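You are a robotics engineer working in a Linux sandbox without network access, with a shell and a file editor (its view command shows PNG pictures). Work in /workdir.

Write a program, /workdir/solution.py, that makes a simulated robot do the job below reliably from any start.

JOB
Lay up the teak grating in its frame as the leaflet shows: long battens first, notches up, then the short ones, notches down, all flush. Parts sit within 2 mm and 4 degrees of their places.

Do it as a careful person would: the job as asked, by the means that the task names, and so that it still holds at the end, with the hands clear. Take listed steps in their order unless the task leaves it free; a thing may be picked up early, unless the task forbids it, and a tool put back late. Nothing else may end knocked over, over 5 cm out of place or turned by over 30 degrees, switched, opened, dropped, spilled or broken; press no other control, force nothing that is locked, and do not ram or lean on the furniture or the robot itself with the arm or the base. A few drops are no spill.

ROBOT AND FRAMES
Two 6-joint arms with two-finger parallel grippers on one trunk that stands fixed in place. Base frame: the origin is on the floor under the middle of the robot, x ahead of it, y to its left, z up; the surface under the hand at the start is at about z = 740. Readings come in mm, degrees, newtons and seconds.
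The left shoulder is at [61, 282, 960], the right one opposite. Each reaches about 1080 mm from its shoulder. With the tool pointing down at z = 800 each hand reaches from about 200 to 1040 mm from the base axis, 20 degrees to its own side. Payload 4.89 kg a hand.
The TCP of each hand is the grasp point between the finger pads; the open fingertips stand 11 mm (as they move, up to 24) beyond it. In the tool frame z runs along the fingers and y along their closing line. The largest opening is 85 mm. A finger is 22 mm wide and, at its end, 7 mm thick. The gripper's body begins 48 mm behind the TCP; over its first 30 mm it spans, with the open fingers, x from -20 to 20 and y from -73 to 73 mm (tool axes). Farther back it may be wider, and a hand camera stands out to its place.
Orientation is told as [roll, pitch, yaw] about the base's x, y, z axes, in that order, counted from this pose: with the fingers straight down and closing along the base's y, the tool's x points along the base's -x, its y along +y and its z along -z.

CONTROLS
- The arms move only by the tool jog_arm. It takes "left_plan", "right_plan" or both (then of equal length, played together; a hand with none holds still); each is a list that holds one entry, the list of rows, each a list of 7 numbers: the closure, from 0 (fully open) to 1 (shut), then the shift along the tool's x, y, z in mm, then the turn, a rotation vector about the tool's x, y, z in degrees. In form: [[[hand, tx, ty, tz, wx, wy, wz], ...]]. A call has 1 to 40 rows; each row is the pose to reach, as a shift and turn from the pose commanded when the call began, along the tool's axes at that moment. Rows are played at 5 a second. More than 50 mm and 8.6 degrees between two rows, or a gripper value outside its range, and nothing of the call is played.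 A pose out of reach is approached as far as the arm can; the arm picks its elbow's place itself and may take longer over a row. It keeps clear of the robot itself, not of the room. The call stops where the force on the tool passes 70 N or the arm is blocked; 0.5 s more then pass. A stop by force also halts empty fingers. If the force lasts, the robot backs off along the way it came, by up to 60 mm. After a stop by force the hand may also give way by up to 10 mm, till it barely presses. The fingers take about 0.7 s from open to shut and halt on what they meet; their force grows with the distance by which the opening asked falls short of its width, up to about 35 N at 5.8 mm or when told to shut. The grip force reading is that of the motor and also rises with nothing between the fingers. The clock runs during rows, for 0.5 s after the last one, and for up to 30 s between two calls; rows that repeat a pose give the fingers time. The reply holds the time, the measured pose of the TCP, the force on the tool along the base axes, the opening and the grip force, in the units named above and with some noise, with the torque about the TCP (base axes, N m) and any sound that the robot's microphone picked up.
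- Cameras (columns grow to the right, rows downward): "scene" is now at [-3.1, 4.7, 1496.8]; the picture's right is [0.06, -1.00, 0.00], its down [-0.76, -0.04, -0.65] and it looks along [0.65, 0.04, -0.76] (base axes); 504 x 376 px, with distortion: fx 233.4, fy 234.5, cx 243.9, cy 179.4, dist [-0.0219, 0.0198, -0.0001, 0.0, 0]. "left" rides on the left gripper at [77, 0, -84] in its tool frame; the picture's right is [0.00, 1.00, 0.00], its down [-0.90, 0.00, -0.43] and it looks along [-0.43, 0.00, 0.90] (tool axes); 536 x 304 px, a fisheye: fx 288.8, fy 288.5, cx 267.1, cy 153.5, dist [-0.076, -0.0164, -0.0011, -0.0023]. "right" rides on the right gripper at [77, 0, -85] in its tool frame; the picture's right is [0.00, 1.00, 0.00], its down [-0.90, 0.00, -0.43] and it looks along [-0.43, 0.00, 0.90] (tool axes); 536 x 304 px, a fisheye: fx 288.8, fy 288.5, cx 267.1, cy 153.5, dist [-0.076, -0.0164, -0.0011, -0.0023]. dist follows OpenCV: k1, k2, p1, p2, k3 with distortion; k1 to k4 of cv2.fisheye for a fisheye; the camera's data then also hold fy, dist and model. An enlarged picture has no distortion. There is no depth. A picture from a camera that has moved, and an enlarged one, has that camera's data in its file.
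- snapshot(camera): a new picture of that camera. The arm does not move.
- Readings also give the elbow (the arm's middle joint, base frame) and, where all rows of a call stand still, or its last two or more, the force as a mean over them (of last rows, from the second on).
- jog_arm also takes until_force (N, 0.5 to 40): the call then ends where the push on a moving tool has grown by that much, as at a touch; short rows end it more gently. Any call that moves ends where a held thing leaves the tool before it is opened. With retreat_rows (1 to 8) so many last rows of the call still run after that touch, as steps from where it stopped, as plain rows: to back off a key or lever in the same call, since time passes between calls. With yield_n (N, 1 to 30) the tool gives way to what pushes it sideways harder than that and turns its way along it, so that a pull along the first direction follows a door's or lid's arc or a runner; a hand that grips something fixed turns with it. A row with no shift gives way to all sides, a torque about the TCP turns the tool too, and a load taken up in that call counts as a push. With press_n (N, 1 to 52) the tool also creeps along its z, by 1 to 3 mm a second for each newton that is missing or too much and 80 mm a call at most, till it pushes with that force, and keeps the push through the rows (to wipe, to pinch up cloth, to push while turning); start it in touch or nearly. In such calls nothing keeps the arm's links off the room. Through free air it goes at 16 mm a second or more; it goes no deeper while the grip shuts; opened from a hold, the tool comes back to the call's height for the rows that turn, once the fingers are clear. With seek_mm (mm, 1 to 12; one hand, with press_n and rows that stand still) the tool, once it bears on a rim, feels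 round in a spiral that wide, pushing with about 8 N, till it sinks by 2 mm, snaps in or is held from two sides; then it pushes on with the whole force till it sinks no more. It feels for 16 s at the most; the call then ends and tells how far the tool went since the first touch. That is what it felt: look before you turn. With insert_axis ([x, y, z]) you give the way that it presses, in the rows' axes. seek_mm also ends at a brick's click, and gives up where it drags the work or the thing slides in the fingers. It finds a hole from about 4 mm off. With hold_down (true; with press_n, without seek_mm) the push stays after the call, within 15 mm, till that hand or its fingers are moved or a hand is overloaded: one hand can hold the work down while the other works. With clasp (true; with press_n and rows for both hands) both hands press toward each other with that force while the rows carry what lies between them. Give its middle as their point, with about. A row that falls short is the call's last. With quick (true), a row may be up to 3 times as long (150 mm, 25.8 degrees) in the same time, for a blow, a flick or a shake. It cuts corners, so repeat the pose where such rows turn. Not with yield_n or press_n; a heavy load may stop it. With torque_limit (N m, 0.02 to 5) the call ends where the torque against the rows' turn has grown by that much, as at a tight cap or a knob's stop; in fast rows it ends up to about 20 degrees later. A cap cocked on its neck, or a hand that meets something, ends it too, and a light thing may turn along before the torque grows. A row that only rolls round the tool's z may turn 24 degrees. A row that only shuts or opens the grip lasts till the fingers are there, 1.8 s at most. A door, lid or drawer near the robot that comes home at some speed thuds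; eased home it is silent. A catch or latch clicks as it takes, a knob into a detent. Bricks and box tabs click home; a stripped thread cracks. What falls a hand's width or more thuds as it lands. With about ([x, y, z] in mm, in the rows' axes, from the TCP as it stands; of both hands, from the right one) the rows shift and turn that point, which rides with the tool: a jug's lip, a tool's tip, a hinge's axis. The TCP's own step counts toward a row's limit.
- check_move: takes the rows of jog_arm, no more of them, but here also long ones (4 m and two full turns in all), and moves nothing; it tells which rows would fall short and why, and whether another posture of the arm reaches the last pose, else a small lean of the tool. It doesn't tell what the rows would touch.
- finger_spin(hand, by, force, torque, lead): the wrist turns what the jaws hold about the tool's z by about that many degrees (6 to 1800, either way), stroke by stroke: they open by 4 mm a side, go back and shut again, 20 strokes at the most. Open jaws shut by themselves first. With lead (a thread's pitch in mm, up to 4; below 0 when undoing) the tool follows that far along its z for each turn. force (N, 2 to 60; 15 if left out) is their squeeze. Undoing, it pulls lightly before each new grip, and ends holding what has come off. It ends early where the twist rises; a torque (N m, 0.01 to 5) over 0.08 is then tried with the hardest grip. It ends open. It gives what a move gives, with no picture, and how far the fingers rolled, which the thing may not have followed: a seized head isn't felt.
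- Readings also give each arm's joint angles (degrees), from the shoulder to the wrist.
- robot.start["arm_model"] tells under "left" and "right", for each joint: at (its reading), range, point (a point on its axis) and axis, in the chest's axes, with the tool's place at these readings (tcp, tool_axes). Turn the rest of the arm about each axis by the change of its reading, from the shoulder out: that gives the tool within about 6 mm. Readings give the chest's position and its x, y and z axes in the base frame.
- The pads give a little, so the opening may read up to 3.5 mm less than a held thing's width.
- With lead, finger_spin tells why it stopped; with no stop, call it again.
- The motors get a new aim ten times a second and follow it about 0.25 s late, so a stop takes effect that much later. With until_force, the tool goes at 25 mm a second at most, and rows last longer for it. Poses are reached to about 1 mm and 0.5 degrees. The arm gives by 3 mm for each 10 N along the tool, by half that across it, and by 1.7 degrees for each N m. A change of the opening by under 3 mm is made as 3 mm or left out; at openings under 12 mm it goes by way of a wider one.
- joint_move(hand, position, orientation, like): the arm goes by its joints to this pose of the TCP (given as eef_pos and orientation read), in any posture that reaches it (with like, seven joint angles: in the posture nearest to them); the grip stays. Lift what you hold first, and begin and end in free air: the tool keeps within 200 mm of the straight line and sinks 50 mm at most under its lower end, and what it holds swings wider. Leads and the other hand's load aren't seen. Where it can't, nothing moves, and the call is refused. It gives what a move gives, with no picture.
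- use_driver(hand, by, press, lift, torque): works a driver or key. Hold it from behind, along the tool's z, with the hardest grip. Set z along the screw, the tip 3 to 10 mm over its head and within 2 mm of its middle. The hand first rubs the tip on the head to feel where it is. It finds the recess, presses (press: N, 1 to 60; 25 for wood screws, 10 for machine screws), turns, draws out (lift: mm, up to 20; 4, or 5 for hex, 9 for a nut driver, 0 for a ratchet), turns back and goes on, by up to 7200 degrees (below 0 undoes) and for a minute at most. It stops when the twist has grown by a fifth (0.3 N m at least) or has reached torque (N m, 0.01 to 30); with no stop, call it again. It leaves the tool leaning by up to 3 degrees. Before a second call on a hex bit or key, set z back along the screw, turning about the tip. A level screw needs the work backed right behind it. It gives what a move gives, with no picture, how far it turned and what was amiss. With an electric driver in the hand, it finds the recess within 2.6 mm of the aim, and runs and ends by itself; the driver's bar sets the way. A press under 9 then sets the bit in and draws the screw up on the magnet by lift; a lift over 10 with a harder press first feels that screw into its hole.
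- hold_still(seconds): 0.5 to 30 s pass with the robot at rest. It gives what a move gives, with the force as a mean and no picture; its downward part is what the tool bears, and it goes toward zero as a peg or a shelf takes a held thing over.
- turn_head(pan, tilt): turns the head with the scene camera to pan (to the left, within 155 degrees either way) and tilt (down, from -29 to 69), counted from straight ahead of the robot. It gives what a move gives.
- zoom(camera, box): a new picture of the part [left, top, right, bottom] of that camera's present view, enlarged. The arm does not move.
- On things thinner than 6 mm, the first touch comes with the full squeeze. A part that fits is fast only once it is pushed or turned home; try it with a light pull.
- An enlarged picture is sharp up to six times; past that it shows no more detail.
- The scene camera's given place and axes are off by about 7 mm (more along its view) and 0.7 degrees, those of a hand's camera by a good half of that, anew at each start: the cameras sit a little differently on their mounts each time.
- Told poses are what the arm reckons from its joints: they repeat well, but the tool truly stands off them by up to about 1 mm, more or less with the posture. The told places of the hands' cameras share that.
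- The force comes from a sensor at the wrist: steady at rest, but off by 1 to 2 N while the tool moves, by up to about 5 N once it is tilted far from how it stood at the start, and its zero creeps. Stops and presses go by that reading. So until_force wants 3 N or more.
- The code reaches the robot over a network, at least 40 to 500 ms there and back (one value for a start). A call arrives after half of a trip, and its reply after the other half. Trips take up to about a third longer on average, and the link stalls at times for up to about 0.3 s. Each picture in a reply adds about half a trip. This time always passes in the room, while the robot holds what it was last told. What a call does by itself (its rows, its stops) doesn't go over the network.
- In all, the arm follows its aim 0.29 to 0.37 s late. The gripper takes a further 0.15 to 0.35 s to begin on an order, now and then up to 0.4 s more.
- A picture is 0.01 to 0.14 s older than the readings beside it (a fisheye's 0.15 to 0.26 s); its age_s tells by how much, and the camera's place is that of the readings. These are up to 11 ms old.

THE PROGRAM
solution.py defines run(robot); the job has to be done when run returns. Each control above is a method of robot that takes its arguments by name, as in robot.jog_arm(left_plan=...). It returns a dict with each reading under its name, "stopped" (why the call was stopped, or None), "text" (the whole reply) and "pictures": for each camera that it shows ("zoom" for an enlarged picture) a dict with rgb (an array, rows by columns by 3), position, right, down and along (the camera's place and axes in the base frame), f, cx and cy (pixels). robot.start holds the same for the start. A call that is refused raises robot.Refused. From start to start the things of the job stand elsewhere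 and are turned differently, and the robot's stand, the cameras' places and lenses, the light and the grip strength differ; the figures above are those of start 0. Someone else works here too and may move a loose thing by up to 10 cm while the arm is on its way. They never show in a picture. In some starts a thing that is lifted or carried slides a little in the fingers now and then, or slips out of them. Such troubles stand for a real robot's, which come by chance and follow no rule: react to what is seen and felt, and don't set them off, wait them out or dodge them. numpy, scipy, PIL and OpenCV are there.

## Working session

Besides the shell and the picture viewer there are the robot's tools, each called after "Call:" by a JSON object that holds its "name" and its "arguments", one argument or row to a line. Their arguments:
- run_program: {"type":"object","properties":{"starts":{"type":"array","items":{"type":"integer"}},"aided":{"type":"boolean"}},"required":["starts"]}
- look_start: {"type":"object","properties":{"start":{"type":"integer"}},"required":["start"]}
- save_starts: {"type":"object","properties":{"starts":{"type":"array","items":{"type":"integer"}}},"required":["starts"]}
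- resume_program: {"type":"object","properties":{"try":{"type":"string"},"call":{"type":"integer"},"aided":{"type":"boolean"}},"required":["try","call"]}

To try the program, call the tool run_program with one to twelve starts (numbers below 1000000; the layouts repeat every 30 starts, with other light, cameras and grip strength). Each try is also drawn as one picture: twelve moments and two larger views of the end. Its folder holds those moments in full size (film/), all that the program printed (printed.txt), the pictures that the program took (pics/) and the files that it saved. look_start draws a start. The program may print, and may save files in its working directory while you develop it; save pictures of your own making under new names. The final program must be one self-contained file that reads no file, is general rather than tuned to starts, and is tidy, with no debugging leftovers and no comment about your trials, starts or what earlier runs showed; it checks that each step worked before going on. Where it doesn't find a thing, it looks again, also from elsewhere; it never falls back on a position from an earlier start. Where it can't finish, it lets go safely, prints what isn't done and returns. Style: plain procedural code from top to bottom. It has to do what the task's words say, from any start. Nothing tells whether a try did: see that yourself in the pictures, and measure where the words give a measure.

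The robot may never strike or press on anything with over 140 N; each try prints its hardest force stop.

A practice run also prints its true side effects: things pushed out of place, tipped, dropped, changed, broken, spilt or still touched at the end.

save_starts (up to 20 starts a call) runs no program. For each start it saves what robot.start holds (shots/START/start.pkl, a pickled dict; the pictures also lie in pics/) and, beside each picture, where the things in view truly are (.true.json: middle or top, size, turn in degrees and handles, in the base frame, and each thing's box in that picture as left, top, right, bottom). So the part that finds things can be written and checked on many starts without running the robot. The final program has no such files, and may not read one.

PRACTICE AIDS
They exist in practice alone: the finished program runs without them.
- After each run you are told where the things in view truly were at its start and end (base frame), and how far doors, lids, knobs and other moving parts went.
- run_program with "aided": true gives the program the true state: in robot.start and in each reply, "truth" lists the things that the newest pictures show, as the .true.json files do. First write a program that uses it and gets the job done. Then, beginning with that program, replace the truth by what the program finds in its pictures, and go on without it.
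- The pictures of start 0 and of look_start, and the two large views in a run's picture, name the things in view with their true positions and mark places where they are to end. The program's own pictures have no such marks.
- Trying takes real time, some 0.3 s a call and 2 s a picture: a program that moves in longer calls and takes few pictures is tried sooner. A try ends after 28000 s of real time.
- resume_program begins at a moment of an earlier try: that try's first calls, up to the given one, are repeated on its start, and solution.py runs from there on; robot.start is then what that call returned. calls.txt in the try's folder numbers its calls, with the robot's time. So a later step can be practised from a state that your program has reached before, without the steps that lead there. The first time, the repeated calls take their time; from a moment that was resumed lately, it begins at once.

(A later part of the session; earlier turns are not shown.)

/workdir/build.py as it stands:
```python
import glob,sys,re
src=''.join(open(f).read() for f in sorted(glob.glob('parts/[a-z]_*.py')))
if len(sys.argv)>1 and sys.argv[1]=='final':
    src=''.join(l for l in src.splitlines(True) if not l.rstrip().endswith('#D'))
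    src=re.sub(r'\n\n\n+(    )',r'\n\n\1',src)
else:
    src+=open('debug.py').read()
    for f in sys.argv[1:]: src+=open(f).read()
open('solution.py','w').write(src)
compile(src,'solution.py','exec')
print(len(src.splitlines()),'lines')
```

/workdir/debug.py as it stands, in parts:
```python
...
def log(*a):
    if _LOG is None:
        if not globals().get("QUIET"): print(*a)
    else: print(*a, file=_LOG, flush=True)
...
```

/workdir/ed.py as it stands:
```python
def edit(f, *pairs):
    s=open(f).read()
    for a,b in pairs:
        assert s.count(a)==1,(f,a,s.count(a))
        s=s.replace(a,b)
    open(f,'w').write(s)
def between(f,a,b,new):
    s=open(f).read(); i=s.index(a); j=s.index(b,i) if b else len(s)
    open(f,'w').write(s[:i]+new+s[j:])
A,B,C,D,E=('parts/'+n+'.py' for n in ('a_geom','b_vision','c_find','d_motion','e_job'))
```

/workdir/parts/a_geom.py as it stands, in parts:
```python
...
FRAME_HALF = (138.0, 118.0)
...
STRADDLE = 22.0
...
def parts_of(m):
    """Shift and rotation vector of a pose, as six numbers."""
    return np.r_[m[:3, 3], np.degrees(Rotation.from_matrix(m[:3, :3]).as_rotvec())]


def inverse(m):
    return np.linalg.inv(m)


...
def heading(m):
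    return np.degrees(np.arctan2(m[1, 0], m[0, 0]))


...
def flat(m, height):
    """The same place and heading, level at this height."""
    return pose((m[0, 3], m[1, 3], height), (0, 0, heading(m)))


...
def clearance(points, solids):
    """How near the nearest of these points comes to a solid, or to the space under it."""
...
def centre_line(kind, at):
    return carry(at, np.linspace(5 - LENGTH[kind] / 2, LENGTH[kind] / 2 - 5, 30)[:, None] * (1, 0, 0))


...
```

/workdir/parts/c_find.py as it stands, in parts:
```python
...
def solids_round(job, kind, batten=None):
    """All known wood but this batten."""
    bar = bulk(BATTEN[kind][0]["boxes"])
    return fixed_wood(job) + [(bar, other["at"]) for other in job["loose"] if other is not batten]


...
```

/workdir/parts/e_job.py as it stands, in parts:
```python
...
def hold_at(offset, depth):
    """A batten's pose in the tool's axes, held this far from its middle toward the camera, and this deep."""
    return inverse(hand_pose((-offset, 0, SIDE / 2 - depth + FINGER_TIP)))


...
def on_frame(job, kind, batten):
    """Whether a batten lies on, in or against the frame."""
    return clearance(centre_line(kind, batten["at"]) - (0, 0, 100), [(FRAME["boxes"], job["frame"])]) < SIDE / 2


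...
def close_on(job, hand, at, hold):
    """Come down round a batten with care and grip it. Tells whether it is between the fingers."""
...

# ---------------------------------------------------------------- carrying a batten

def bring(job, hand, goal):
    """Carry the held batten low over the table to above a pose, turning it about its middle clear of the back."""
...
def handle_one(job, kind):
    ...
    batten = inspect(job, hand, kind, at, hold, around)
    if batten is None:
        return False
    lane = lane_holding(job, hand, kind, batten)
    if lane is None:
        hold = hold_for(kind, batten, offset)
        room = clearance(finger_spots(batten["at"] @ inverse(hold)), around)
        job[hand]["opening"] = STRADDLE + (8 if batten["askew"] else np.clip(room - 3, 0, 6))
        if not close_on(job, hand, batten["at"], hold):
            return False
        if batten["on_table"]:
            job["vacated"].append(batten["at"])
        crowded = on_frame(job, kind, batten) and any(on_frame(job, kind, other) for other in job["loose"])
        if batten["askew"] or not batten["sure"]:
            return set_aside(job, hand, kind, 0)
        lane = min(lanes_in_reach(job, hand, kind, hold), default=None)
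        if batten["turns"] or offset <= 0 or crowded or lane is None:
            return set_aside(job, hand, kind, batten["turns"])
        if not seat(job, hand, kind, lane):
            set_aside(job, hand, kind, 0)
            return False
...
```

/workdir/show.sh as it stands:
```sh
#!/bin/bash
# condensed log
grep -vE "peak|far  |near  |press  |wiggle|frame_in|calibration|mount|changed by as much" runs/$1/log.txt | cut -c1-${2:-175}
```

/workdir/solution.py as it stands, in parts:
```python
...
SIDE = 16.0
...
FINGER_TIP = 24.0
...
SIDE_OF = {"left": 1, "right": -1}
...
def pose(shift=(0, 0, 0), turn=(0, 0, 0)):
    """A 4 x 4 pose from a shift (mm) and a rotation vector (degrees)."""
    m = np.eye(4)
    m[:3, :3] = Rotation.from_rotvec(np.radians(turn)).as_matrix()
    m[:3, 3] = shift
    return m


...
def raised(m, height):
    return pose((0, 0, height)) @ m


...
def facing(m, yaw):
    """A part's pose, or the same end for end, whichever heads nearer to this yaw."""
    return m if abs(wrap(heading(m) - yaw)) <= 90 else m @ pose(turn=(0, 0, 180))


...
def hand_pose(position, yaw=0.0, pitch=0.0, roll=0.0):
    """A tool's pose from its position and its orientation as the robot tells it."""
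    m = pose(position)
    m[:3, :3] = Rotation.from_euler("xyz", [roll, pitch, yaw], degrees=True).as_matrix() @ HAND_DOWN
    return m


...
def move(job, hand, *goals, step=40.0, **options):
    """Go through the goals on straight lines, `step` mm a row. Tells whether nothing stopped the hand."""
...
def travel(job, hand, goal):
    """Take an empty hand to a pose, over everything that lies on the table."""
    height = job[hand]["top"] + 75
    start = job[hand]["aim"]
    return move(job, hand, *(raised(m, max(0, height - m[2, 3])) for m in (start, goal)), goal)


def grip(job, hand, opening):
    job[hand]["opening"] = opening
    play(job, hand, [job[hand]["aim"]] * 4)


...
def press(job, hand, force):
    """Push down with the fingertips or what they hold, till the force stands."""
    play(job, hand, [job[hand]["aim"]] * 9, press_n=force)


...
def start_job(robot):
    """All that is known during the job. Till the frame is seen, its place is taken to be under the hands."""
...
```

```bash
cd /workdir && ./show.sh 023_start135 200 | awk '/^survey short/{f=1} f' | head -220
```

```text
survey short right d022
      fit [ 743.52 -261.48  747.43] [-0.17 -0.1   0.9 ] turns 0 edges 0.88 cross 0.86 True
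      fit [ 662.66 -212.84  747.43] [ 1.1  -0.12  0.53] turns 0 edges 0.87 cross 0.83 True
      fit [ 719.63 -370.    746.19] [-0.69  0.12  1.41] turns 0 edges 0.94 cross 0.84 True
      fit [ 777.06 -488.78  745.29] [-4.07 -0.14 54.11] turns 0 edges 0.94 cross 0.86 True
      fit [ 608.32 -320.81  746.69] [-2.15  0.15  7.78] turns 0 edges 0.91 cross 0.89 True
   found 5 of 5 doubtful 0 [(663, -213, 748, 0, 0), (744, -261, 748, 1, 0), (609, -320, 748, 8, 0), (720, -369, 748, 1, 0), (777, -487, 748, 54, 0)]
short right 533 inspect [ 662.66 -212.84  747.43] 0.5 offset 40 d023
      fit [ 663.41 -212.56  748.33] [-0.27 -0.02  0.33] turns 0 edges 0.99 cross 0.96 True
  in hand [-0.41  0.11  0.41 -0.   -0.07 -0.34] 0.91 0.90 frame [-0.33  0.43 -0.2   0.07 -0.01  0.05] 0.93 d024
  far 0.04 [-0.9   0.11 16.41 -0.11  2.8  -0.09] F [-0.4 -1.7  0. ] T [ 0.06 -0.05 -0.15] 15.9
  pressed right [-0.2 -0.3] 0.0
short right 579 inspect [ 743.52 -261.48  747.43] 0.9 offset 40 d025
      fit [ 743.6  -261.15  748.2 ] [-0.4  -0.13  0.88] turns 0 edges 0.97 cross 0.67 True
   !! right 588 [ 703.1 -261.7  817.7] [ 0.32  0.09 -0.3   0.    0.    0.12] 0.0 stopped in row 4 (right hand): the held thing left the tool; the commanded pose is now the
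  set aside right 0 None
survey short right d026
      fit [ 776.87 -489.15  744.82] [-2.68 -0.19 54.22] turns 0 edges 0.92 cross 0.88 True
      fit [ 719.19 -369.77  746.48] [-0.28  0.07  1.4 ] turns 0 edges 0.95 cross 0.90 True
      fit [ 608.01 -320.52  747.24] [-2.36 -0.08  7.85] turns 0 edges 0.92 cross 0.77 True
      fit [ 738.14 -274.16  747.91] [0.26 0.17 0.48] turns 1 edges 0.91 cross 0.85 True
   found 4 of 4 doubtful 0 [(693, 101, 757, 10, 0), (739, -274, 748, 1, 90), (609, -320, 748, 8, 0), (720, -369, 748, 1, 0), (777, -487, 748, 54, 0)]
short right 610 inspect [ 608.01 -320.52  747.24] 7.9 offset 40 d027
      fit [ 608.99 -319.65  748.57] [-0.27 -0.18  7.75] turns 0 edges 0.93 cross 0.71 True
  in hand [ 0.18  0.28  0.4  -0.01  0.27 -0.24] 0.91 1.00 frame [-0.31  0.64 -0.33 -0.05  0.05  0.03] 0.94 d028
  far -0.03 [-1.08 -0.08 16.64  0.13  2.62 -0.04] F [-0.4 -1.8  0.4] T [ 0.15 -0.08 -0.09] 15.9
  pressed right [-0.2 -0.1] 0.0
short right 659 inspect [ 719.19 -369.77  746.48] 1.4 offset 40 d029
      fit [ 719.67 -369.08  748.66] [-2.12 -0.13  1.42] turns 0 edges 0.95 cross 0.95 True
  in hand [-0.23  0.21  0.38 -0.01  0.55 -0.29] 0.94 1.00 frame [ 0.23  0.   -0.33 -0.1   0.22 -0.01] 0.89 d030
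  far -0.03 [-0.24 -0.17 15.5   0.16  2.95 -0.18] F [-0.7 -1.2 -0.1] T [ 0.09 -0.05 -0.07] 15.9
  pressed right [-0.3 -0.2] 0.0
short right 707 inspect [ 776.87 -489.15  744.82] 54.2 offset 40 d031
      fit [ 776.48 -486.89  748.63] [-1.43 -0.19 53.94] turns 0 edges 0.98 cross 0.90 True
DROP short right [ 727.48 -128.54] 14 f 0.76 roll 0
  set aside right 0 None
survey short right d032
      fit [ 738.33 -274.23  747.77] [ 0.2  -0.01  0.5 ] turns 1 edges 0.92 cross 0.80 True
      fit [ 725.93 -128.77  750.41] [ 3.83 -0.2   9.84] turns 0 edges 0.81 cross 0.65 True
   found 2 of 2 doubtful 0 [(693, 100, 757, 10, 0), (739, -274, 748, 1, 90), (699, 61, 757, 10, 0), (706, 22, 757, 10, 0), (727, -129, 751, 10, 0)]
short right 752 inspect [ 738.33 -274.23  747.77] 0.5 offset 40 d033
      fit [ 738.53 -274.15  748.38] [-1.28  0.16  0.46] turns 1 edges 0.94 cross 0.81 True
  set aside right 1 [709.25   2.23 772.8 ]
short left 776 inspect [709.25   2.23 772.8 ] 9.6 offset 40 d034
      fit [709.73   2.9  772.61] [-0.09  0.07  9.44] turns 1 edges 0.82 cross 0.92 True
  set aside right 0 [ 663.4  -212.57  747.7 ]
short right 821 inspect [ 663.4  -212.57  747.7 ] 0.0 offset 80 d035
      fit [ 663.01 -212.57  748.85] [-0.45 -0.08  0.37] turns 0 edges 0.97 cross 0.82 True
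  in hand [-0.45  0.01 -3.01 -0.02  2.45 -0.29] 0.97 0.90 frame [-0.34  0.44 -0.25  0.09 -0.12 -0.12] 0.88 d036
  far -0.08 [-0.91 -0.07 14.9  -0.    2.95 -0.08] F [-0.7 -1.   0.4] T [ 0.13 -0.06 -0.03] 15.9
  pressed right [-0.1 -0.2] 0.0
short right 869 inspect [ 725.93 -128.77  750.41] 9.8 offset 40 d037
      fit [ 726.73 -129.22  751.67] [-3.6   0.22  9.84] turns 0 edges 0.65 cross 0.67 True
survey short right d038
      fit [ 726.69 -128.81  750.02] [ 2.86 -0.09  9.85] turns 0 edges 0.80 cross 0.74 True
   found 1 of 1 doubtful 0 [(693, 101, 757, 10, 0), (714, -17, 757, 10, 0), (700, 61, 757, 10, 0), (707, 22, 757, 10, 0), (727, -129, 751, 10, 0)]
short right 900 inspect [ 726.69 -128.81  750.02] 9.9 offset 80 d039
      fit [ 726.64 -128.64  750.7 ] [1.31 0.45 9.84] turns 0 edges 0.71 cross 0.94 True
survey short right d040
      fit [ 726.69 -128.77  750.46] [3.5  0.02 9.92] turns 0 edges 0.80 cross 0.69 True
   found 1 of 1 doubtful 0 [(693, 101, 757, 10, 0), (714, -17, 757, 10, 0), (700, 61, 757, 10, 0), (707, 22, 757, 10, 0), (727, -129, 751, 10, 0)]
short right 926 inspect [ 726.69 -128.77  750.46] 9.9 offset 40 d041
      fit [ 726.72 -128.74  751.01] [2.23 0.1  9.8 ] turns 0 edges 0.67 cross 0.55 True
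survey short right d042
      fit [ 725.97 -128.95  751.17] [ 2.35 -0.1   9.85] turns 0 edges 0.77 cross 0.73 True
   found 1 of 1 doubtful 0 [(693, 101, 757, 10, 0), (714, -17, 757, 10, 0), (700, 61, 757, 10, 0), (707, 22, 757, 10, 0), (727, -129, 751, 10, 0)]
short right 953 inspect [ 725.97 -128.95  751.17] 9.9 offset 0 d043
      fit [ 726.83 -128.62  750.62] [1.94 0.25 9.76] turns 0 edges 0.71 cross 0.88 True
survey short right d044
      fit [ 726.2  -128.74  750.61] [ 3.87 -0.2   9.87] turns 0 edges 0.78 cross 0.58 True
   found 1 of 1 doubtful 0 [(693, 101, 757, 10, 0), (714, -17, 757, 10, 0), (700, 61, 757, 10, 0), (707, 22, 757, 10, 0), (727, -129, 751, 10, 0)]
short right 985 inspect [ 726.2  -128.74  750.61] 9.9 offset 80 d045
      fit [ 726.35 -128.39  752.14] [ 2.53 -0.26  9.86] turns 0 edges 0.72 cross 0.94 True
survey short right d046
      fit [ 726.67 -128.76  750.38] [ 2.42 -0.12  9.82] turns 0 edges 0.81 cross 0.68 True
   found 1 of 1 doubtful 0 [(693, 101, 757, 10, 0), (714, -17, 757, 10, 0), (700, 61, 757, 10, 0), (707, 22, 757, 10, 0), (727, -129, 751, 10, 0)]
short right 1016 inspect [ 726.67 -128.76  750.38] 9.8 offset 40 d047
      fit [ 726.91 -128.96  750.74] [ 2.09 -0.14  9.85] turns 0 edges 0.70 cross 0.70 True
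survey short right d048
      fit [ 726.21 -128.81  750.99] [ 3.51 -0.12  9.85] turns 0 edges 0.78 cross 0.68 True
   found 1 of 1 doubtful 0 [(693, 101, 757, 10, 0), (714, -17, 757, 10, 0), (700, 61, 757, 10, 0), (707, 22, 757, 10, 0), (727, -129, 751, 10, 0)]
short right 1047 inspect [ 726.21 -128.81  750.99] 9.9 offset -40 d049
      fit [ 725.72 -128.72  751.05] [ 2.23 -0.    9.81] turns 0 edges 0.71 cross 0.78 True
survey short right d050
      fit [ 726.08 -128.03  750.18] [ 7.73 -0.31  9.78] turns 0 edges 0.83 cross 0.61 True
   found 1 of 1 doubtful 0 [(693, 101, 757, 10, 0), (714, -17, 757, 10, 0), (700, 61, 757, 10, 0), (707, 22, 757, 10, 0), (727, -129, 751, 10, 0)]
short right 1078 inspect [ 726.08 -128.03  750.18] 9.8 offset 0 d051
      fit [ 726.39 -128.78  751.05] [2.42 0.15 9.76] turns 0 edges 0.71 cross 0.89 True
survey short right d052
      fit [ 726.33 -128.99  750.41] [ 3.2 -0.1  9.8] turns 0 edges 0.81 cross 0.69 True
   found 1 of 1 doubtful 0 [(693, 101, 757, 10, 0), (714, -17, 757, 10, 0), (700, 61, 757, 10, 0), (707, 22, 757, 10, 0), (727, -129, 751, 10, 0)]
short right 1110 inspect [ 726.33 -128.99  750.41] 9.8 offset 80 d053
      fit [ 726.67 -128.8   750.47] [1.63 0.17 9.85] turns 0 edges 0.73 cross 1.00 True
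survey short right d054
      fit [ 726.23 -128.95  750.86] [ 3.49 -0.12  9.84] turns 0 edges 0.80 cross 0.69 True
   found 1 of 1 doubtful 0 [(693, 101, 757, 10, 0), (714, -17, 757, 10, 0), (700, 61, 757, 10, 0), (707, 22, 757, 10, 0), (727, -129, 751, 10, 0)]
short right 1142 inspect [ 726.23 -128.95  750.86] 9.8 offset -80 d055
      fit [ 726.11 -128.44  751.51] [2.52 0.03 9.8 ] turns 0 edges 0.71 cross 0.90 True
survey short right d056
      fit [ 726.15 -129.03  750.59] [ 2.65 -0.15  9.84] turns 0 edges 0.78 cross 0.69 True
   found 1 of 1 doubtful 0 [(693, 101, 757, 10, 0), (714, -17, 757, 10, 0), (700, 61, 757, 10, 0), (707, 22, 757, 10, 0), (727, -129, 751, 10, 0)]
short right 1173 inspect [ 726.15 -129.03  750.59] 9.8 offset 40 d057
      fit [ 726.91 -128.85  750.64] [2.05 0.11 9.78] turns 0 edges 0.68 cross 0.63 True
survey short right d058
      fit [ 726.06 -129.08  750.67] [ 3.14 -0.15  9.87] turns 0 edges 0.80 cross 0.66 True
   found 1 of 1 doubtful 0 [(693, 101, 757, 10, 0), (714, -17, 757, 10, 0), (700, 61, 757, 10, 0), (707, 22, 757, 10, 0), (727, -129, 751, 10, 0)]
short right 1205 inspect [ 726.06 -129.08  750.67] 9.9 offset -40 d059
      fit [ 725.44 -129.04  751.59] [ 2.49 -0.07  9.84] turns 0 edges 0.71 cross 0.80 True
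survey short right d060
      fit [ 725.93 -128.9   750.85] [ 3.71 -0.28  9.89] turns 0 edges 0.79 cross 0.58 True
   found 1 of 1 doubtful 0 [(693, 101, 757, 10, 0), (714, -17, 757, 10, 0), (700, 61, 757, 10, 0), (707, 22, 757, 10, 0), (727, -129, 751, 10, 0)]
short right 1236 inspect [ 725.93 -128.9   750.85] 9.9 offset 0 d061
      fit [ 726.6  -128.94  751.16] [2.14 0.2  9.77] turns 0 edges 0.71 cross 0.88 True
survey short right d062
      fit [ 726.59 -128.76  750.65] [ 3.01 -0.12  9.84] turns 0 edges 0.79 cross 0.73 True
   found 1 of 1 doubtful 0 [(693, 101, 757, 10, 0), (714, -17, 757, 10, 0), (700, 61, 757, 10, 0), (707, 22, 757, 10, 0), (727, -129, 751, 10, 0)]
short right 1263 inspect [ 726.59 -128.76  750.65] 9.8 offset 80 d063
      fit [ 726.9  -129.16  749.55] [0.97 0.7  9.8 ] turns 0 edges 0.71 cross 0.90 True
survey short right d064
      fit [ 726.55 -128.76  750.72] [ 3.85 -0.13  9.83] turns 0 edges 0.79 cross 0.67 True
   found 1 of 1 doubtful 0 [(693, 101, 757, 10, 0), (714, -17, 757, 10, 0), (700, 61, 757, 10, 0), (707, 22, 757, 10, 0), (727, -129, 751, 10, 0)]
short right 1294 inspect [ 726.55 -128.76  750.72] 9.8 offset -80 d065
      fit [ 725.28 -128.46  751.84] [ 2.8  -0.18  9.85] turns 0 edges 0.72 cross 0.86 True
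survey short right d066
      fit [ 726.56 -128.63  750.33] [ 4.47 -0.06  9.78] turns 0 edges 0.82 cross 0.54 True
   found 1 of 1 doubtful 0 [(693, 101, 757, 10, 0), (714, -17, 757, 10, 0), (700, 61, 757, 10, 0), (707, 22, 757, 10, 0), (727, -129, 751, 10, 0)]
short right 1326 inspect [ 726.56 -128.63  750.33] 9.8 offset 40 d067
      fit [ 726.8  -128.76  750.91] [ 2.16 -0.02  9.86] turns 0 edges 0.68 cross 0.83 True
survey short right d068
      fit [ 726.4  -128.65  750.5 ] [ 3.79 -0.32  9.85] turns 0 edges 0.81 cross 0.66 True
   found 1 of 1 doubtful 0 [(693, 101, 757, 10, 0), (714, -17, 757, 10, 0), (700, 61, 757, 10, 0), (707, 22, 757, 10, 0), (727, -129, 751, 10, 0)]
short right 1357 inspect [ 726.4  -128.65  750.5 ] 9.8 offset -40 d069
      fit [ 726.8  -128.63  750.52] [2.14 0.07 9.79] turns 0 edges 0.72 cross 0.78 True
survey short right d070
      fit [ 726.27 -128.8   750.47] [ 2.97 -0.2   9.84] turns 0 edges 0.79 cross 0.68 True
   found 1 of 1 doubtful 0 [(693, 101, 757, 10, 0), (714, -17, 757, 10, 0), (700, 61, 757, 10, 0), (707, 22, 757, 10, 0), (727, -129, 751, 10, 0)]
short right 1389 inspect [ 726.27 -128.8   750.47] 9.8 offset 0 d071
      fit [ 726.62 -128.44  751.55] [ 2.68 -0.04  9.84] turns 0 edges 0.70 cross 0.53 True
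survey short right d072
      fit [ 726.64 -128.7   751.07] [ 3.49 -0.29  9.91] turns 0 edges 0.78 cross 0.65 True
   found 1 of 1 doubtful 0 [(693, 101, 757, 10, 0), (714, -17, 757, 10, 0), (700, 61, 757, 10, 0), (707, 22, 757, 10, 0), (727, -129, 751, 10, 0)]
short right 1420 inspect [ 726.64 -128.7   751.07] 9.9 offset 80 d073
      fit [ 727.   -129.03  749.86] [ 1.29 -0.06  9.83] turns 0 edges 0.73 cross 1.00 True
survey short right d074
      fit [ 726.23 -128.84  750.12] [ 3.05 -0.14  9.84] turns 0 edges 0.79 cross 0.67 True
   found 1 of 1 doubtful 0 [(693, 101, 757, 10, 0), (714, -17, 757, 10, 0), (700, 61, 757, 10, 0), (707, 22, 757, 10, 0), (727, -129, 751, 10, 0)]
short right 1450 inspect [ 726.23 -128.84  750.12] 9.8 offset -80 d075
      fit [ 725.89 -128.53  751.07] [ 2.69 -0.1   9.86] turns 0 edges 0.72 cross 1.00 True
survey short right d076
      fit [ 726.33 -128.82  750.18] [ 3.34 -0.18  9.84] turns 0 edges 0.81 cross 0.67 True
   found 1 of 1 doubtful 0 [(693, 101, 757, 10, 0), (714, -17, 757, 10, 0), (700, 61, 757, 10, 0), (707, 22, 757, 10, 0), (727, -129, 751, 10, 0)]
short right 1479 inspect [ 726.33 -128.82  750.18] 9.8 offset 40 d077
      fit [ 726.69 -128.93  751.06] [2.09 0.1  9.81] turns 0 edges 0.69 cross 0.70 True
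survey short right d078
      fit [ 725.78 -129.32  751.22] [ 2.19 -0.07  9.83] turns 0 edges 0.79 cross 0.74 True
   found 1 of 1 doubtful 0 [(693, 101, 757, 10, 0), (714, -17, 757, 10, 0), (700, 61, 757, 10, 0), (707, 22, 757, 10, 0), (727, -129, 751, 10, 0)]
short right 1506 inspect [ 725.78 -129.32  751.22] 9.8 offset -40 d079
      fit [ 725.86 -128.6   751.27] [2.72 0.06 9.8 ] turns 0 edges 0.72 cross 1.00 True
survey short right d080
      fit [ 726.42 -128.82  750.97] [ 2.78 -0.18  9.75] turns 0 edges 0.79 cross 0.74 True
   found 1 of 1 doubtful 0 [(693, 101, 757, 10, 0), (714, -17, 757, 10, 0), (700, 61, 757, 10, 0), (707, 22, 757, 10, 0), (727, -129, 751, 10, 0)]
short right 1530 inspect [ 726.42 -128.82  750.97] 9.8 offset 0 d081
      fit [ 725.41 -128.77  751.6 ] [3.08 0.15 9.79] turns 0 edges 0.71 cross 0.58 True
survey short right d082
      fit [ 726.46 -128.72  750.69] [ 3.51 -0.19  9.8 ] turns 0 edges 0.80 cross 0.70 True
   found 1 of 1 doubtful 0 [(693, 101, 757, 10, 0), (714, -17, 757, 10, 0), (700, 61, 757, 10, 0), (707, 22, 757, 10, 0), (727, -129, 751, 10, 0)]
short right 1557 inspect [ 726.46 -128.72  750.69] 9.8 offset 80 d083
      fit [ 726.57 -128.69  750.88] [2.05 0.12 9.79] turns 0 edges 0.72 cross 1.00 True
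survey short right d084
      fit [ 726.08 -128.98  750.84] [ 3.62 -0.16  9.89] turns 0 edges 0.77 cross 0.63 True
   found 1 of 1 doubtful 0 [(693, 101, 757, 10, 0), (714, -17, 757, 10, 0), (700, 61, 757, 10, 0), (707, 22, 757, 10, 0), (727, -129, 751, 10, 0)]
short right 1588 inspect [ 726.08 -128.98  750.84] 9.9 offset -80 d085
      fit [ 726.7  -128.54  750.49] [2.  0.  9.8] turns 0 edges 0.72 cross 1.00 True
survey short right d086
      fit [ 726.65 -128.61  749.99] [ 3.39 -0.19  9.9 ] turns 0 edges 0.78 cross 0.68 True
   found 1 of 1 doubtful 0 [(693, 101, 757, 10, 0), (714, -17, 757, 10, 0), (700, 61, 757, 10, 0), (707, 22, 757, 10, 0), (727, -129, 751, 10, 0)]
short right 1618 inspect [ 726.65 -128.61  749.99] 9.9 offset 40 d087
      fit [ 727.72 -128.88  749.96] [ 1.62 -0.12  9.83] turns 0 edges 0.67 cross 0.35 True
survey short right d088
      fit [ 726.16 -128.55  750.39] [5.74 0.   9.77] turns 0 edges 0.84 cross 0.59 True
   found 1 of 1 doubtful 0 [(693, 101, 757, 10, 0), (714, -17, 757, 10, 0), (700, 61, 757, 10, 0), (707, 22, 757, 10, 0), (727, -129, 751, 10, 0)]
short right 1649 inspect [ 726.16 -128.55  750.39] 9.8 offset -40 d089
      fit [ 726.02 -128.14  751.55] [ 2.64 -0.12  9.86] turns 0 edges 0.73 cross 1.00 True
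survey short right d090
      fit [ 726.56 -128.58  750.09] [ 3.4  -0.27  9.78] turns 0 edges 0.78 cross 0.69 True
   found 1 of 1 doubtful 0 [(693, 101, 757, 10, 0), (714, -17, 757, 10, 0), (700, 61, 757, 10, 0), (707, 22, 757, 10, 0), (727, -129, 751, 10, 0)]
short right 1679 inspect [ 726.56 -128.58  750.09] 9.8 offset 0 d091
      fit [ 726.27 -128.87  750.6 ] [2.31 0.04 9.8 ] turns 0 edges 0.71 cross 0.79 True
survey short right d092
      fit [ 726.5  -128.56  750.22] [ 4.12 -0.28  9.86] turns 0 edges 0.80 cross 0.62 True
   found 1 of 1 doubtful 0 [(693, 101, 757, 10, 0), (714, -17, 757, 10, 0), (700, 61, 757, 10, 0), (707, 22, 757, 10, 0), (727, -129, 751, 10, 0)]
short right 1710 inspect [ 726.5  -128.56  750.22] 9.9 offset 80 d093
      fit [ 726.51 -128.69  751.48] [ 2.29 -0.28  9.91] turns 0 edges 0.78 cross 0.97 True
survey short right d094
      fit [ 726.23 -128.89  750.42] [2.81 0.02 9.84] turns 0 edges 0.78 cross 0.68 True
   found 1 of 1 doubtful 0 [(693, 101, 757, 10, 0), (714, -17, 757, 10, 0), (700, 61, 757, 10, 0), (707, 22, 757, 10, 0), (727, -129, 751, 10, 0)]
short right 1739 inspect [ 726.23 -128.89  750.42] 9.8 offset -80 d095
      fit [ 726.25 -128.75  750.99] [2.19 0.04 9.8 ] turns 0 edges 0.70 cross 0.86 True
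survey short right d096
      fit [ 726.34 -128.61  751.03] [ 4.95 -0.31  9.78] turns 0 edges 0.80 cross 0.55 True
   found 1 of 1 doubtful 0 [(693, 101, 757, 10, 0), (714, -17, 757, 10, 0), (700, 61, 757, 10, 0), (707, 22, 757, 10, 0), (727, -129, 751, 10, 0)]
short right 1770 inspect [ 726.34 -128.61  751.03] 9.8 offset 40 d097
      fit [ 726.8 -128.4  751.5] [ 2.36 -0.18  9.86] turns 0 edges 0.70 cross 0.83 True
survey short right d098
      fit [ 726.25 -128.7   752.35] [2.7  0.23 9.74] turns 0 edges 0.75 cross 0.60 True
   found 1 of 1 doubtful 0 [(693, 101, 757, 10, 0), (714, -17, 757, 10, 0), (700, 61, 757, 10, 0), (707, 22, 757, 10, 0), (727, -129, 751, 10, 0)]
short right 1802 inspect [ 726.25 -128.7   752.35] 9.7 offset -40 d099
      fit [ 725.03 -128.38  752.12] [3.06 0.06 9.8 ] turns 0 edges 0.71 cross 1.00 True
```

```bash
cd /workdir && sed -n 108,150p runs/023_start131/log.txt | grep -v peak | cut -c1-420; awk '$2>335 && $2<385' runs/023_start131/calls.txt | cut -c1-160; sed -n 1,3p runs/023_start135/calls.txt; awk '$2>860 && $2<890' runs/023_start135/calls.txt | cut -c1-120; cat debug.py
```

```text
long left 311 inspect [731.94 406.52 746.9 ] -86.5 offset 60 d012
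      fit [732.44 406.33 747.63] [  0.4    0.15 -86.4 ] turns 0 edges 0.93 cross 0.83 True
DROP long left [664.52 209.37] -92 f 0.65 roll -60
  set aside left 0 None
   frame_in [567.46 108.48 764.59] -94.3 0.74
survey long left d013
      fit [656.28 210.04 769.66] [ -1.39 -10.26  87.08] turns 0 edges 0.81 cross 0.80 True
   found 1 of 1 doubtful 0 [(508, 113, 757, 86, 0), (548, 109, 757, -94, 0), (588, 106, 757, 86, 0), (656, 211, 773, -93, 10)]
long left 356 inspect [656.28 210.04 769.66] -92.9 offset 60 d014
      fit [656.16 211.06 772.3 ] [  0.55  10.14 -93.  ] turns 0 edges 0.91 cross 0.88 True
   !! left 367 [635.2 191.5 802.4] [-0.18  1.4  -2.2   0.    0.1  -0.35] 0.0 stopped in row 4 (left hand): the force on the tool passed its limit at 70 N (the readings
  set aside left 0 None
   frame_in [567.6  108.56 764.36] -94.3 0.79
survey long left d015
      fit [631.09 129.9  760.42] [-0.65 -5.59 86.22] turns 0 edges 0.77 cross 0.80 True
   found 1 of 1 doubtful 0 [(508, 113, 757, 86, 0), (548, 109, 757, -94, 0), (588, 107, 757, 86, 0), (631, 131, 763, -94, 6)]
long left 391 inspect [631.09 129.9  760.42] -93.8 offset 60 d016
      fit [631.13 130.69 762.91] [ -0.59   5.56 -93.85] turns 0 edges 0.97 cross 0.98 True
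  in hand [-0.15  0.07  0.63 -0.04  0.08 -0.29] 0.96 1.00 frame [ 0.39  1.39 -0.37 -0.15  0.14 -0.11] 0.9 d017
172 335.9 s jog_arm
173 337.6 s jog_arm
174 341.2 s jog_arm
175 341.4 s snapshot
176 343.4 s jog_arm
177 343.6 s snapshot
178 346.3 s jog_arm
179 346.5 s snapshot
180 348.6 s jog_arm
181 348.8 s snapshot
182 354.1 s jog_arm
183 354.3 s snapshot
184 356.2 s jog_arm
185 356.4 s snapshot
186 358.1 s jog_arm
187 360.1 s jog_arm
188 362.3 s jog_arm
189 363.7 s jog_arm
190 365.4 s jog_arm
191 367.2 s jog_arm
192 368.2 s jog_arm
193 370.6 s jog_arm
194 372.2 s jog_arm
195 375.8 s jog_arm
196 376.0 s snapshot
197 378.2 s jog_arm
198 378.4 s snapshot
199 381.0 s jog_arm
200 381.2 s snapshot
201 383.3 s jog_arm
202 383.5 s snapshot
1 1.8 s jog_arm
2 4.4 s jog_arm
3 4.5 s snapshot
451 861.6 s jog_arm
452 864.2 s jog_arm
453 865.5 s jog_arm
454 867.1 s jog_arm
455 867.2 s snapshot
456 869.1 s jog_arm
457 869.2 s snapshot
458 872.8 s jog_arm
459 874.4 s jog_arm
460 875.3 s jog_arm
461 876.9 s jog_arm
462 878.5 s jog_arm
463 881.4 s jog_arm
464 881.5 s snapshot
465 883.5 s jog_arm
466 883.7 s snapshot
467 886.3 s jog_arm
468 886.4 s snapshot
469 888.5 s jog_arm
470 888.6 s snapshot


import pickle, os
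np.set_printoptions(precision=2, suppress=True, linewidth=220)
_LOG = open("log.txt", "w") if not globals().get("OFFLINE") else None
_N = [0]
VERBOSE = False
def log(*a):
    if _LOG is None:
        if not globals().get("QUIET"): print(*a)
    else: print(*a, file=_LOG, flush=True)
def dump(job, views, **more):
    if _LOG is None: return ""
    _N[0] += 1
    hand = min(SIDE_OF, key=lambda h: np.linalg.norm(job[h]["at"][:3, 3] - views[-1]["at"][:3, 3]))
    d = dict(more, frame=job["frame"], laid={k: list(v) for k, v in job["laid"].items()}, truth=job["reply"].get("truth"), table=job[hand]["table"], mount=job[hand]["mount"], hand=hand,
             views=[(dict({k: x for k, x in v["picture"].items() if k != "rgb"}, png=cv2.imencode(".png", v["picture"]["rgb"])[1]), v["solids"]) for v in views])
    pickle.dump(d, open("d%03d.pkl" % _N[0], "wb"))
    return "d%03d" % _N[0]
def truth(job, kind):
    t = job["reply"].get("truth")
    if not t: return ""
    t = t["things"] if isinstance(t, dict) else t
    return [(*np.round(x["centre"]).astype(int).tolist(), round(x["yaw"]), x["tilt"]) for x in t if x["name"].startswith(kind)]
_LAST = []
```

View /workdir/runs/023_start131/film.png

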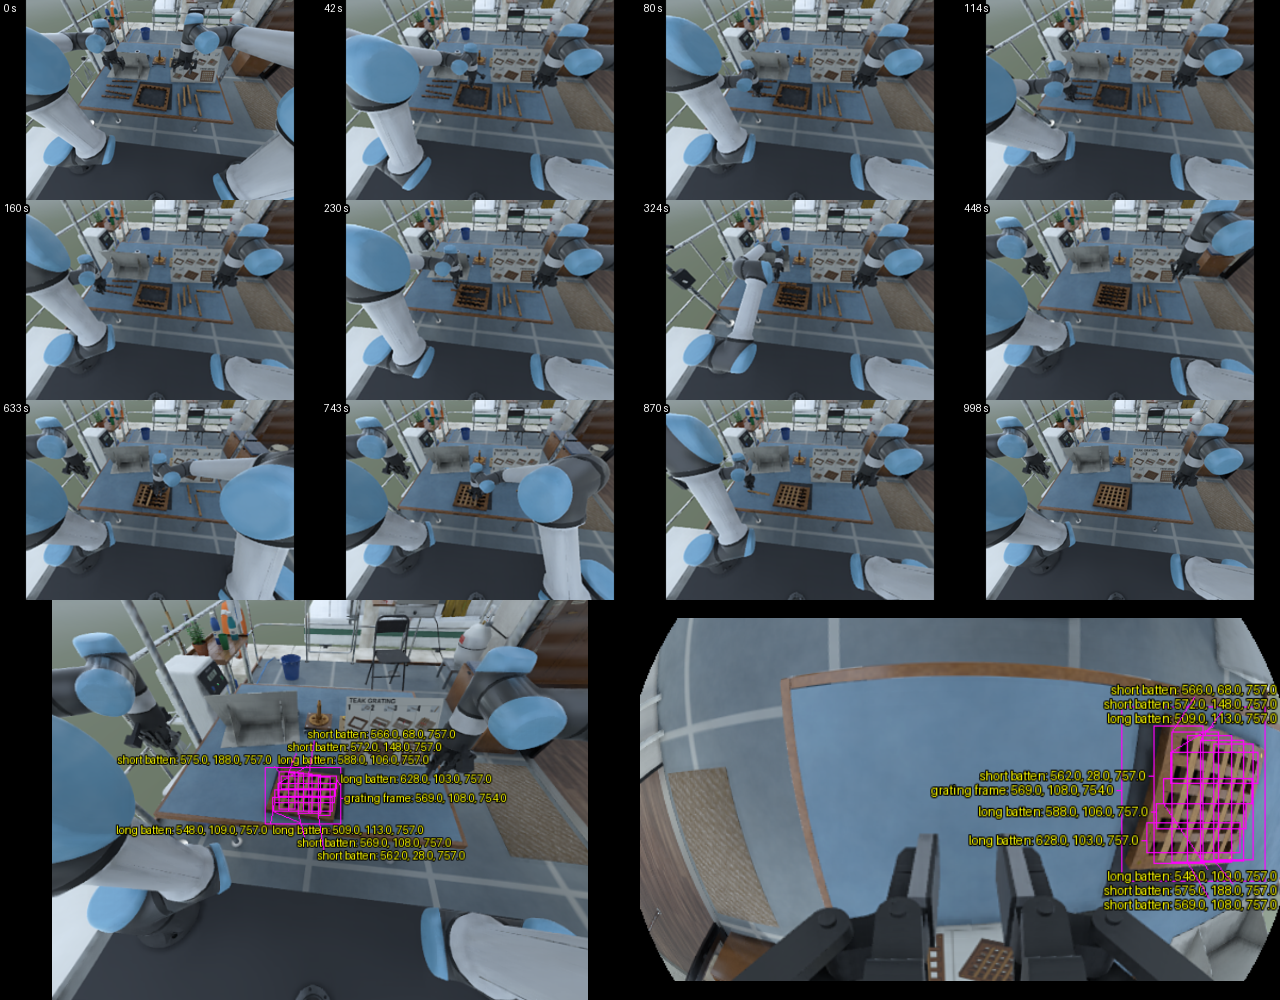

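```bash
cd /workdir && cp solution.py final_v4.py && cat > exp4.py <<'EOF'


def run(robot):
    r = robot.start
    r["pictures"] = {h: robot.snapshot(camera=h)["pictures"][h] for h in SIDE_OF}
    job = start_job(robot)
    hand = "right"; arm = job[hand]
    def where():
        rep = robot.snapshot(camera=hand); t = rep["truth"]; t = t["things"] if isinstance(t, dict) else t
        x = min((x for x in t if x["name"].startswith("short")), key=lambda x: x["centre"][1])
        f = [x for x in t if x["name"].startswith("grating")][0]
        print("batten", x["centre"], x["yaw"], x["tilt"], "frame", f["centre"], f["yaw"])
        return facing(pose(x["centre"], (0, 0, x["yaw"])), 0)
    for offset, shift, force in ((0, (25, 0), 5), (0, (-25, 0), 10), (60, (0, -20), 5), (-60, (0, -20), 10)):
        at = where()
        spot = at @ hand_pose((-offset, -2, SIDE / 2 + FINGER_TIP))
        arm["opening"] = 0.0
        travel(job, hand, raised(spot, 19))
        press(job, hand, force)
        print("pressed", arm["at"][2, 3] - spot[2, 3], job["reply"][hand + "_wrist_force"])
        move(job, hand, pose(at[:3, :2] @ shift) @ arm["aim"], step=4, press_n=force)
        print(offset, shift, force, "moved", arm["at"][:3, 3] - spot[:3, 3], job["reply"][hand + "_wrist_force"], job["reply"]["stopped"])
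        move(job, hand, raised(arm["aim"], 70))
        grip(job, hand, 50)
    where()
EOF
python build.py exp4.py
```

```text
1268 lines
```

Call:
{"name": "resume_program", "arguments": {
  "try": "023_start135",
  "call": 457,
  "aided": true
}}

```text
start 135: the program ran to its end; ended at 911 s after 27 calls; force stops 0; side effects: none; picture: runs/024_start135/film.png
truly, at the start (base frame, mm): grating frame middle [705.0, 22.0, 754.0], turned 99.0 degrees; long batten middle [586.0, 397.0, 748.0], turned 70.0 degrees; long batten middle [675.0, 335.0, 748.0], turned -94.0 degrees; long batten middle [752.0, 351.0, 748.0], turned -95.0 degrees; long batten middle [824.0, 329.0, 748.0], turned -101.0 degrees; short batten middle [663.0, -213.0, 748.0], turned 0.0 degrees; short batten middle [744.0, -261.0, 748.0], turned 1.0 degrees; short batten middle [609.0, -320.0, 748.0], turned 8.0 degrees; short batten middle [720.0, -369.0, 748.0], turned 1.0 degrees; short batten middle [777.0, -487.0, 748.0], turned 54.0 degrees; leaflet middle [971.0, 300.0, 873.0], turned 90.0 degrees
truly, at the end (base frame, mm): grating frame middle [706.0, 22.0, 754.0], turned 100.0 degrees; long batten middle [766.0, 32.0, 757.0], turned 100.0 degrees; long batten middle [648.0, 12.0, 757.0], turned -80.0 degrees; long batten middle [727.0, 25.0, 757.0], turned 100.0 degrees; long batten middle [687.0, 18.0, 757.0], turned -80.0 degrees; short batten middle [693.0, 101.0, 757.0], turned 10.0 degrees; short batten middle [714.0, -17.0, 757.0], turned 10.0 degrees; short batten middle [700.0, 61.0, 757.0], turned 10.0 degrees; short batten middle [707.0, 22.0, 757.0], turned 10.0 degrees; short batten middle [731.0, -153.0, 751.0], turned 12.0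 degrees; leaflet middle [968.0, -367.0, 873.0], turned -92.0 degrees; top ring middle [1145.0, -175.0, 765.0], turned 90.0 degrees; thrust washer middle [1142.0, -267.0, 763.0], turned 90.0 degrees; winch parts board middle [1190.0, -215.0, 753.0], turned 90.0 degrees; winch gear middle [1165.0, -365.0, 747.0], turned 90.0 degrees
batten [727.0, -129.0, 751.0] 10.0 0 frame [706.0, 22.0, 754.0] 100.0
pressed 0.7000000000000455 [-0.4, -1.1, 0.2]
0 (25, 0) 5 moved [24.75  4.77 -0.2 ] [-2.5, -1.2, 3.9] None
batten [727.0, -129.0, 751.0] 10.0 0 frame [706.0, 22.0, 754.0] 100.0
pressed -0.2999999999999545 [-2.6, -2.1, 9.8]
0 (-25, 0) 10 moved [-21.85  -3.93  -0.2 ] [4.4, 0.6, 8.9] None
batten [727.0, -129.0, 751.0] 10.0 0 frame [706.0, 22.0, 754.0] 100.0
pressed 2.0 [-0.5, -1.1, 0.6]
60 (0, -20) 5 moved [  2.14 -19.71  -3.  ] [-0.5, -1.3, -0.2] None
batten [730.0, -144.0, 751.0] 10.0 90 frame [706.0, 22.0, 754.0] 100.0
pressed -0.2999999999999545 [-2.9, -2.1, 10.9]
-60 (0, -20) 10 moved [  2.86 -19.85  -5.1 ] [-0.3, -1.2, 0.0] None
batten [731.0, -153.0, 751.0] 12.0 180 frame [706.0, 22.0, 754.0] 100.0
```

```bash
cd /workdir && cat > e5.py <<'EOF'
exec(open('ed.py').read())
edit(E,
('''# ---------------------------------------------------------------- carrying a batten
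''','''def roll_free(job, hand, kind, at, offset, around):
    """Roll a batten away from what it lies against, with the fingertips on its top, to make room for the fingers."""
    side = max((1, -1), key=lambda side: clearance(centre_line(kind, at @ pose((0, side * STRADDLE, 0))), around))
    start, end = (at @ pose((0, side * y, 0)) @ inverse(hold_at(offset, 0)) for y in (2, STRADDLE))
    job[hand]["opening"] = 0.0
    travel(job, hand, raised(start, 19))
    press(job, hand, 8)
    move(job, hand, end, step=4, press_n=8)
    log("  ROLLED", side, parts_of(inverse(end) @ job[hand]["at"]), job["reply"][hand + "_wrist_force"])  #D
    move(job, hand, raised(end, 50))


# ---------------------------------------------------------------- carrying a batten
'''),
('''        if not close_on(job, hand, batten["at"], hold):
            return False
''','''        if not close_on(job, hand, batten["at"], hold):
            if room < 2 and not batten["askew"]:
                roll_free(job, hand, kind, batten["at"], offset, around)
            return False
'''))
EOF
python e5.py
cat > drop3.py <<'EOF'


_seat = seat
_R = {}
def seat(job, hand, kind, lane):
    rng = _R.setdefault("rng", np.random.default_rng(int(abs(job["robot"].start["left_eef_pos"][0]) * 10) + SEED))
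    n = _R[kind, lane] = _R.get((kind, lane), 0) + 1
    if n > 1 or lane not in PLAN_[kind]:
        return _seat(job, hand, kind, lane)
    arm, how, gap = job[hand], PLAN_[kind][lane], rng.uniform(1.0, 4.5)
    others = [b for b in job["loose"] if not on_frame(job, kind, b)]
    if how == "pair" and others:
        other = min(others, key=lambda b: np.linalg.norm((b["at"] - job["frame"])[:2, 3]))
        around = solids_round(job, kind, other)
        base = flat(other["at"], arm["top"] - 17)
        spots = [base @ pose((rng.uniform(-12, 12), s * (SIDE + gap), 0)) for s in (1, -1)]
        at, top = max(spots, key=lambda a: clearance(centre_line(kind, a), around)), arm["top"] - 9
    else:
        spots = [job["frame"] @ pose(turn=(0, 0, 90 * k)) @ pose((rng.uniform(-15, 15), FRAME_HALF[1 - k % 2] + 8 + gap, 0)) for k in range(4)]
        at, top = max(spots, key=lambda a: SIDE_OF[hand] * a[1, 3]), arm["top"]
    at = facing(at, -45 * SIDE_OF[hand])
    if not bring(job, hand, at):
        return False
    tool = flat(at, 0) @ inverse(arm["hold"])
    move(job, hand, raised(tool, top + 2.5 + FINGER_TIP - tool[2, 3]), step=4, until_force=5)
    log("DROP", how, kind, hand, at[:2, 3], round(heading(at)), "gap %.1f" % gap)
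    grip(job, hand, 30)
    move(job, hand, raised(arm["aim"], 60))
    grip(job, hand, 0.0)
    return False


_handle_one = handle_one
def handle_one(job, kind):
    if job["reply"]["time"] > CAP:
        raise job["robot"].Refused("time cap")
    return _handle_one(job, kind)
SEED, CAP = 1, 2200
PLAN_ = {"long": {0: "pair", 3: "frame"}, "short": {0: "pair", 4: "frame"}}
EOF
python build.py drop3.py
```

```text
1296 lines
```

Call:
{"name": "run_program", "arguments": {
  "starts": [139,140],
  "aided": true
}}

```text
start 139: the program ran to its end; ended at 2186 s after 1184 calls; force stops 0; side effects: none; picture: runs/025_start139/film.png
truly, at the start (base frame, mm): grating frame middle [569.0, 44.0, 754.0], turned -98.0 degrees; long batten middle [515.0, 403.0, 748.0], turned -102.0 degrees; long batten middle [585.0, 351.0, 748.0], turned -85.0 degrees; long batten middle [671.0, 360.0, 748.0], turned -89.0 degrees; long batten middle [729.0, 387.0, 748.0], turned -97.0 degrees; short batten middle [605.0, -155.0, 748.0], turned 4.0 degrees; short batten middle [553.0, -211.0, 748.0], turned 1.0 degrees; short batten middle [658.0, -260.0, 748.0], turned -5.0 degrees; short batten middle [528.0, -330.0, 748.0], turned 17.0 degrees; short batten middle [565.0, -449.0, 748.0], turned -2.0 degrees; leaflet middle [887.0, -315.0, 873.0], turned -88.0 degrees; leaflet middle [871.0, 350.0, 873.0], turned 90.0 degrees
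truly, at the end (base frame, mm): grating frame middle [629.0, 43.0, 754.0], turned -96.0 degrees; long batten middle [609.0, 45.0, 757.0], turned -96.0 degrees; long batten middle [689.0, 37.0, 757.0], turned 84.0 degrees; long batten middle [649.0, 41.0, 757.0], turned -96.0 degrees; long batten middle [570.0, 50.0, 757.0], turned -96.0 degrees; short batten middle [625.0, 3.0, 757.0], turned -6.0 degrees; short batten middle [611.0, -113.0, 753.0], turned -9.0 degrees; short batten middle [638.0, 123.0, 757.0], turned -6.0 degrees; short batten middle [633.0, 83.0, 757.0], turned -6.0 degrees; short batten middle [629.0, 43.0, 757.0], turned -6.0 degrees; leaflet middle [887.0, -315.0, 873.0], turned -88.0 degrees; leaflet middle [872.0, 350.0, 873.0], turned 90.0 degrees
Not done: 1 of the short battens aren't laid flush.

start 140: the program ran to its end; ended at 2296 s after 1017 calls; force stops 0; side effects: none; picture: runs/025_start140/film.png
truly, at the start (base frame, mm): grating frame middle [605.0, 0.0, 754.0], turned -90.0 degrees; long batten middle [469.0, 367.0, 748.0], turned -105.0 degrees; long batten middle [562.0, 324.0, 748.0], turned -95.0 degrees; long batten middle [664.0, 319.0, 748.0], turned 91.0 degrees; long batten middle [745.0, 349.0, 748.0], turned -92.0 degrees; short batten middle [616.0, -214.0, 748.0], turned 8.0 degrees; short batten middle [672.0, -282.0, 748.0], turned 1.0 degrees; short batten middle [642.0, -321.0, 748.0], turned 3.0 degrees; short batten middle [607.0, -364.0, 748.0], turned -1.0 degrees; short batten middle [609.0, -472.0, 748.0], turned -38.0 degrees; leaflet middle [871.0, 300.0, 873.0], turned 90.0 degrees; leaflet middle [897.0, -348.0, 873.0], turned -89.0 degrees
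truly, at the end (base frame, mm): grating frame middle [605.0, -2.0, 754.0], turned -90.0 degrees; long batten middle [545.0, -3.0, 757.0], turned -90.0 degrees; long batten middle [585.0, -2.0, 757.0], turned -90.0 degrees; long batten middle [665.0, -2.0, 757.0], turned 90.0 degrees; long batten middle [625.0, -2.0, 757.0], turned -90.0 degrees; short batten middle [605.0, -42.0, 757.0], turned 0.0 degrees; short batten middle [601.0, -159.0, 754.0], turned 0.0 degrees; short batten middle [605.0, 78.0, 757.0], turned 0.0 degrees; short batten middle [605.0, 38.0, 757.0], turned 0.0 degrees; short batten middle [605.0, -2.0, 757.0], turned 0.0 degrees
The robot refused a move: time cap
Not done: 1 of the short battens aren't laid flush.
```

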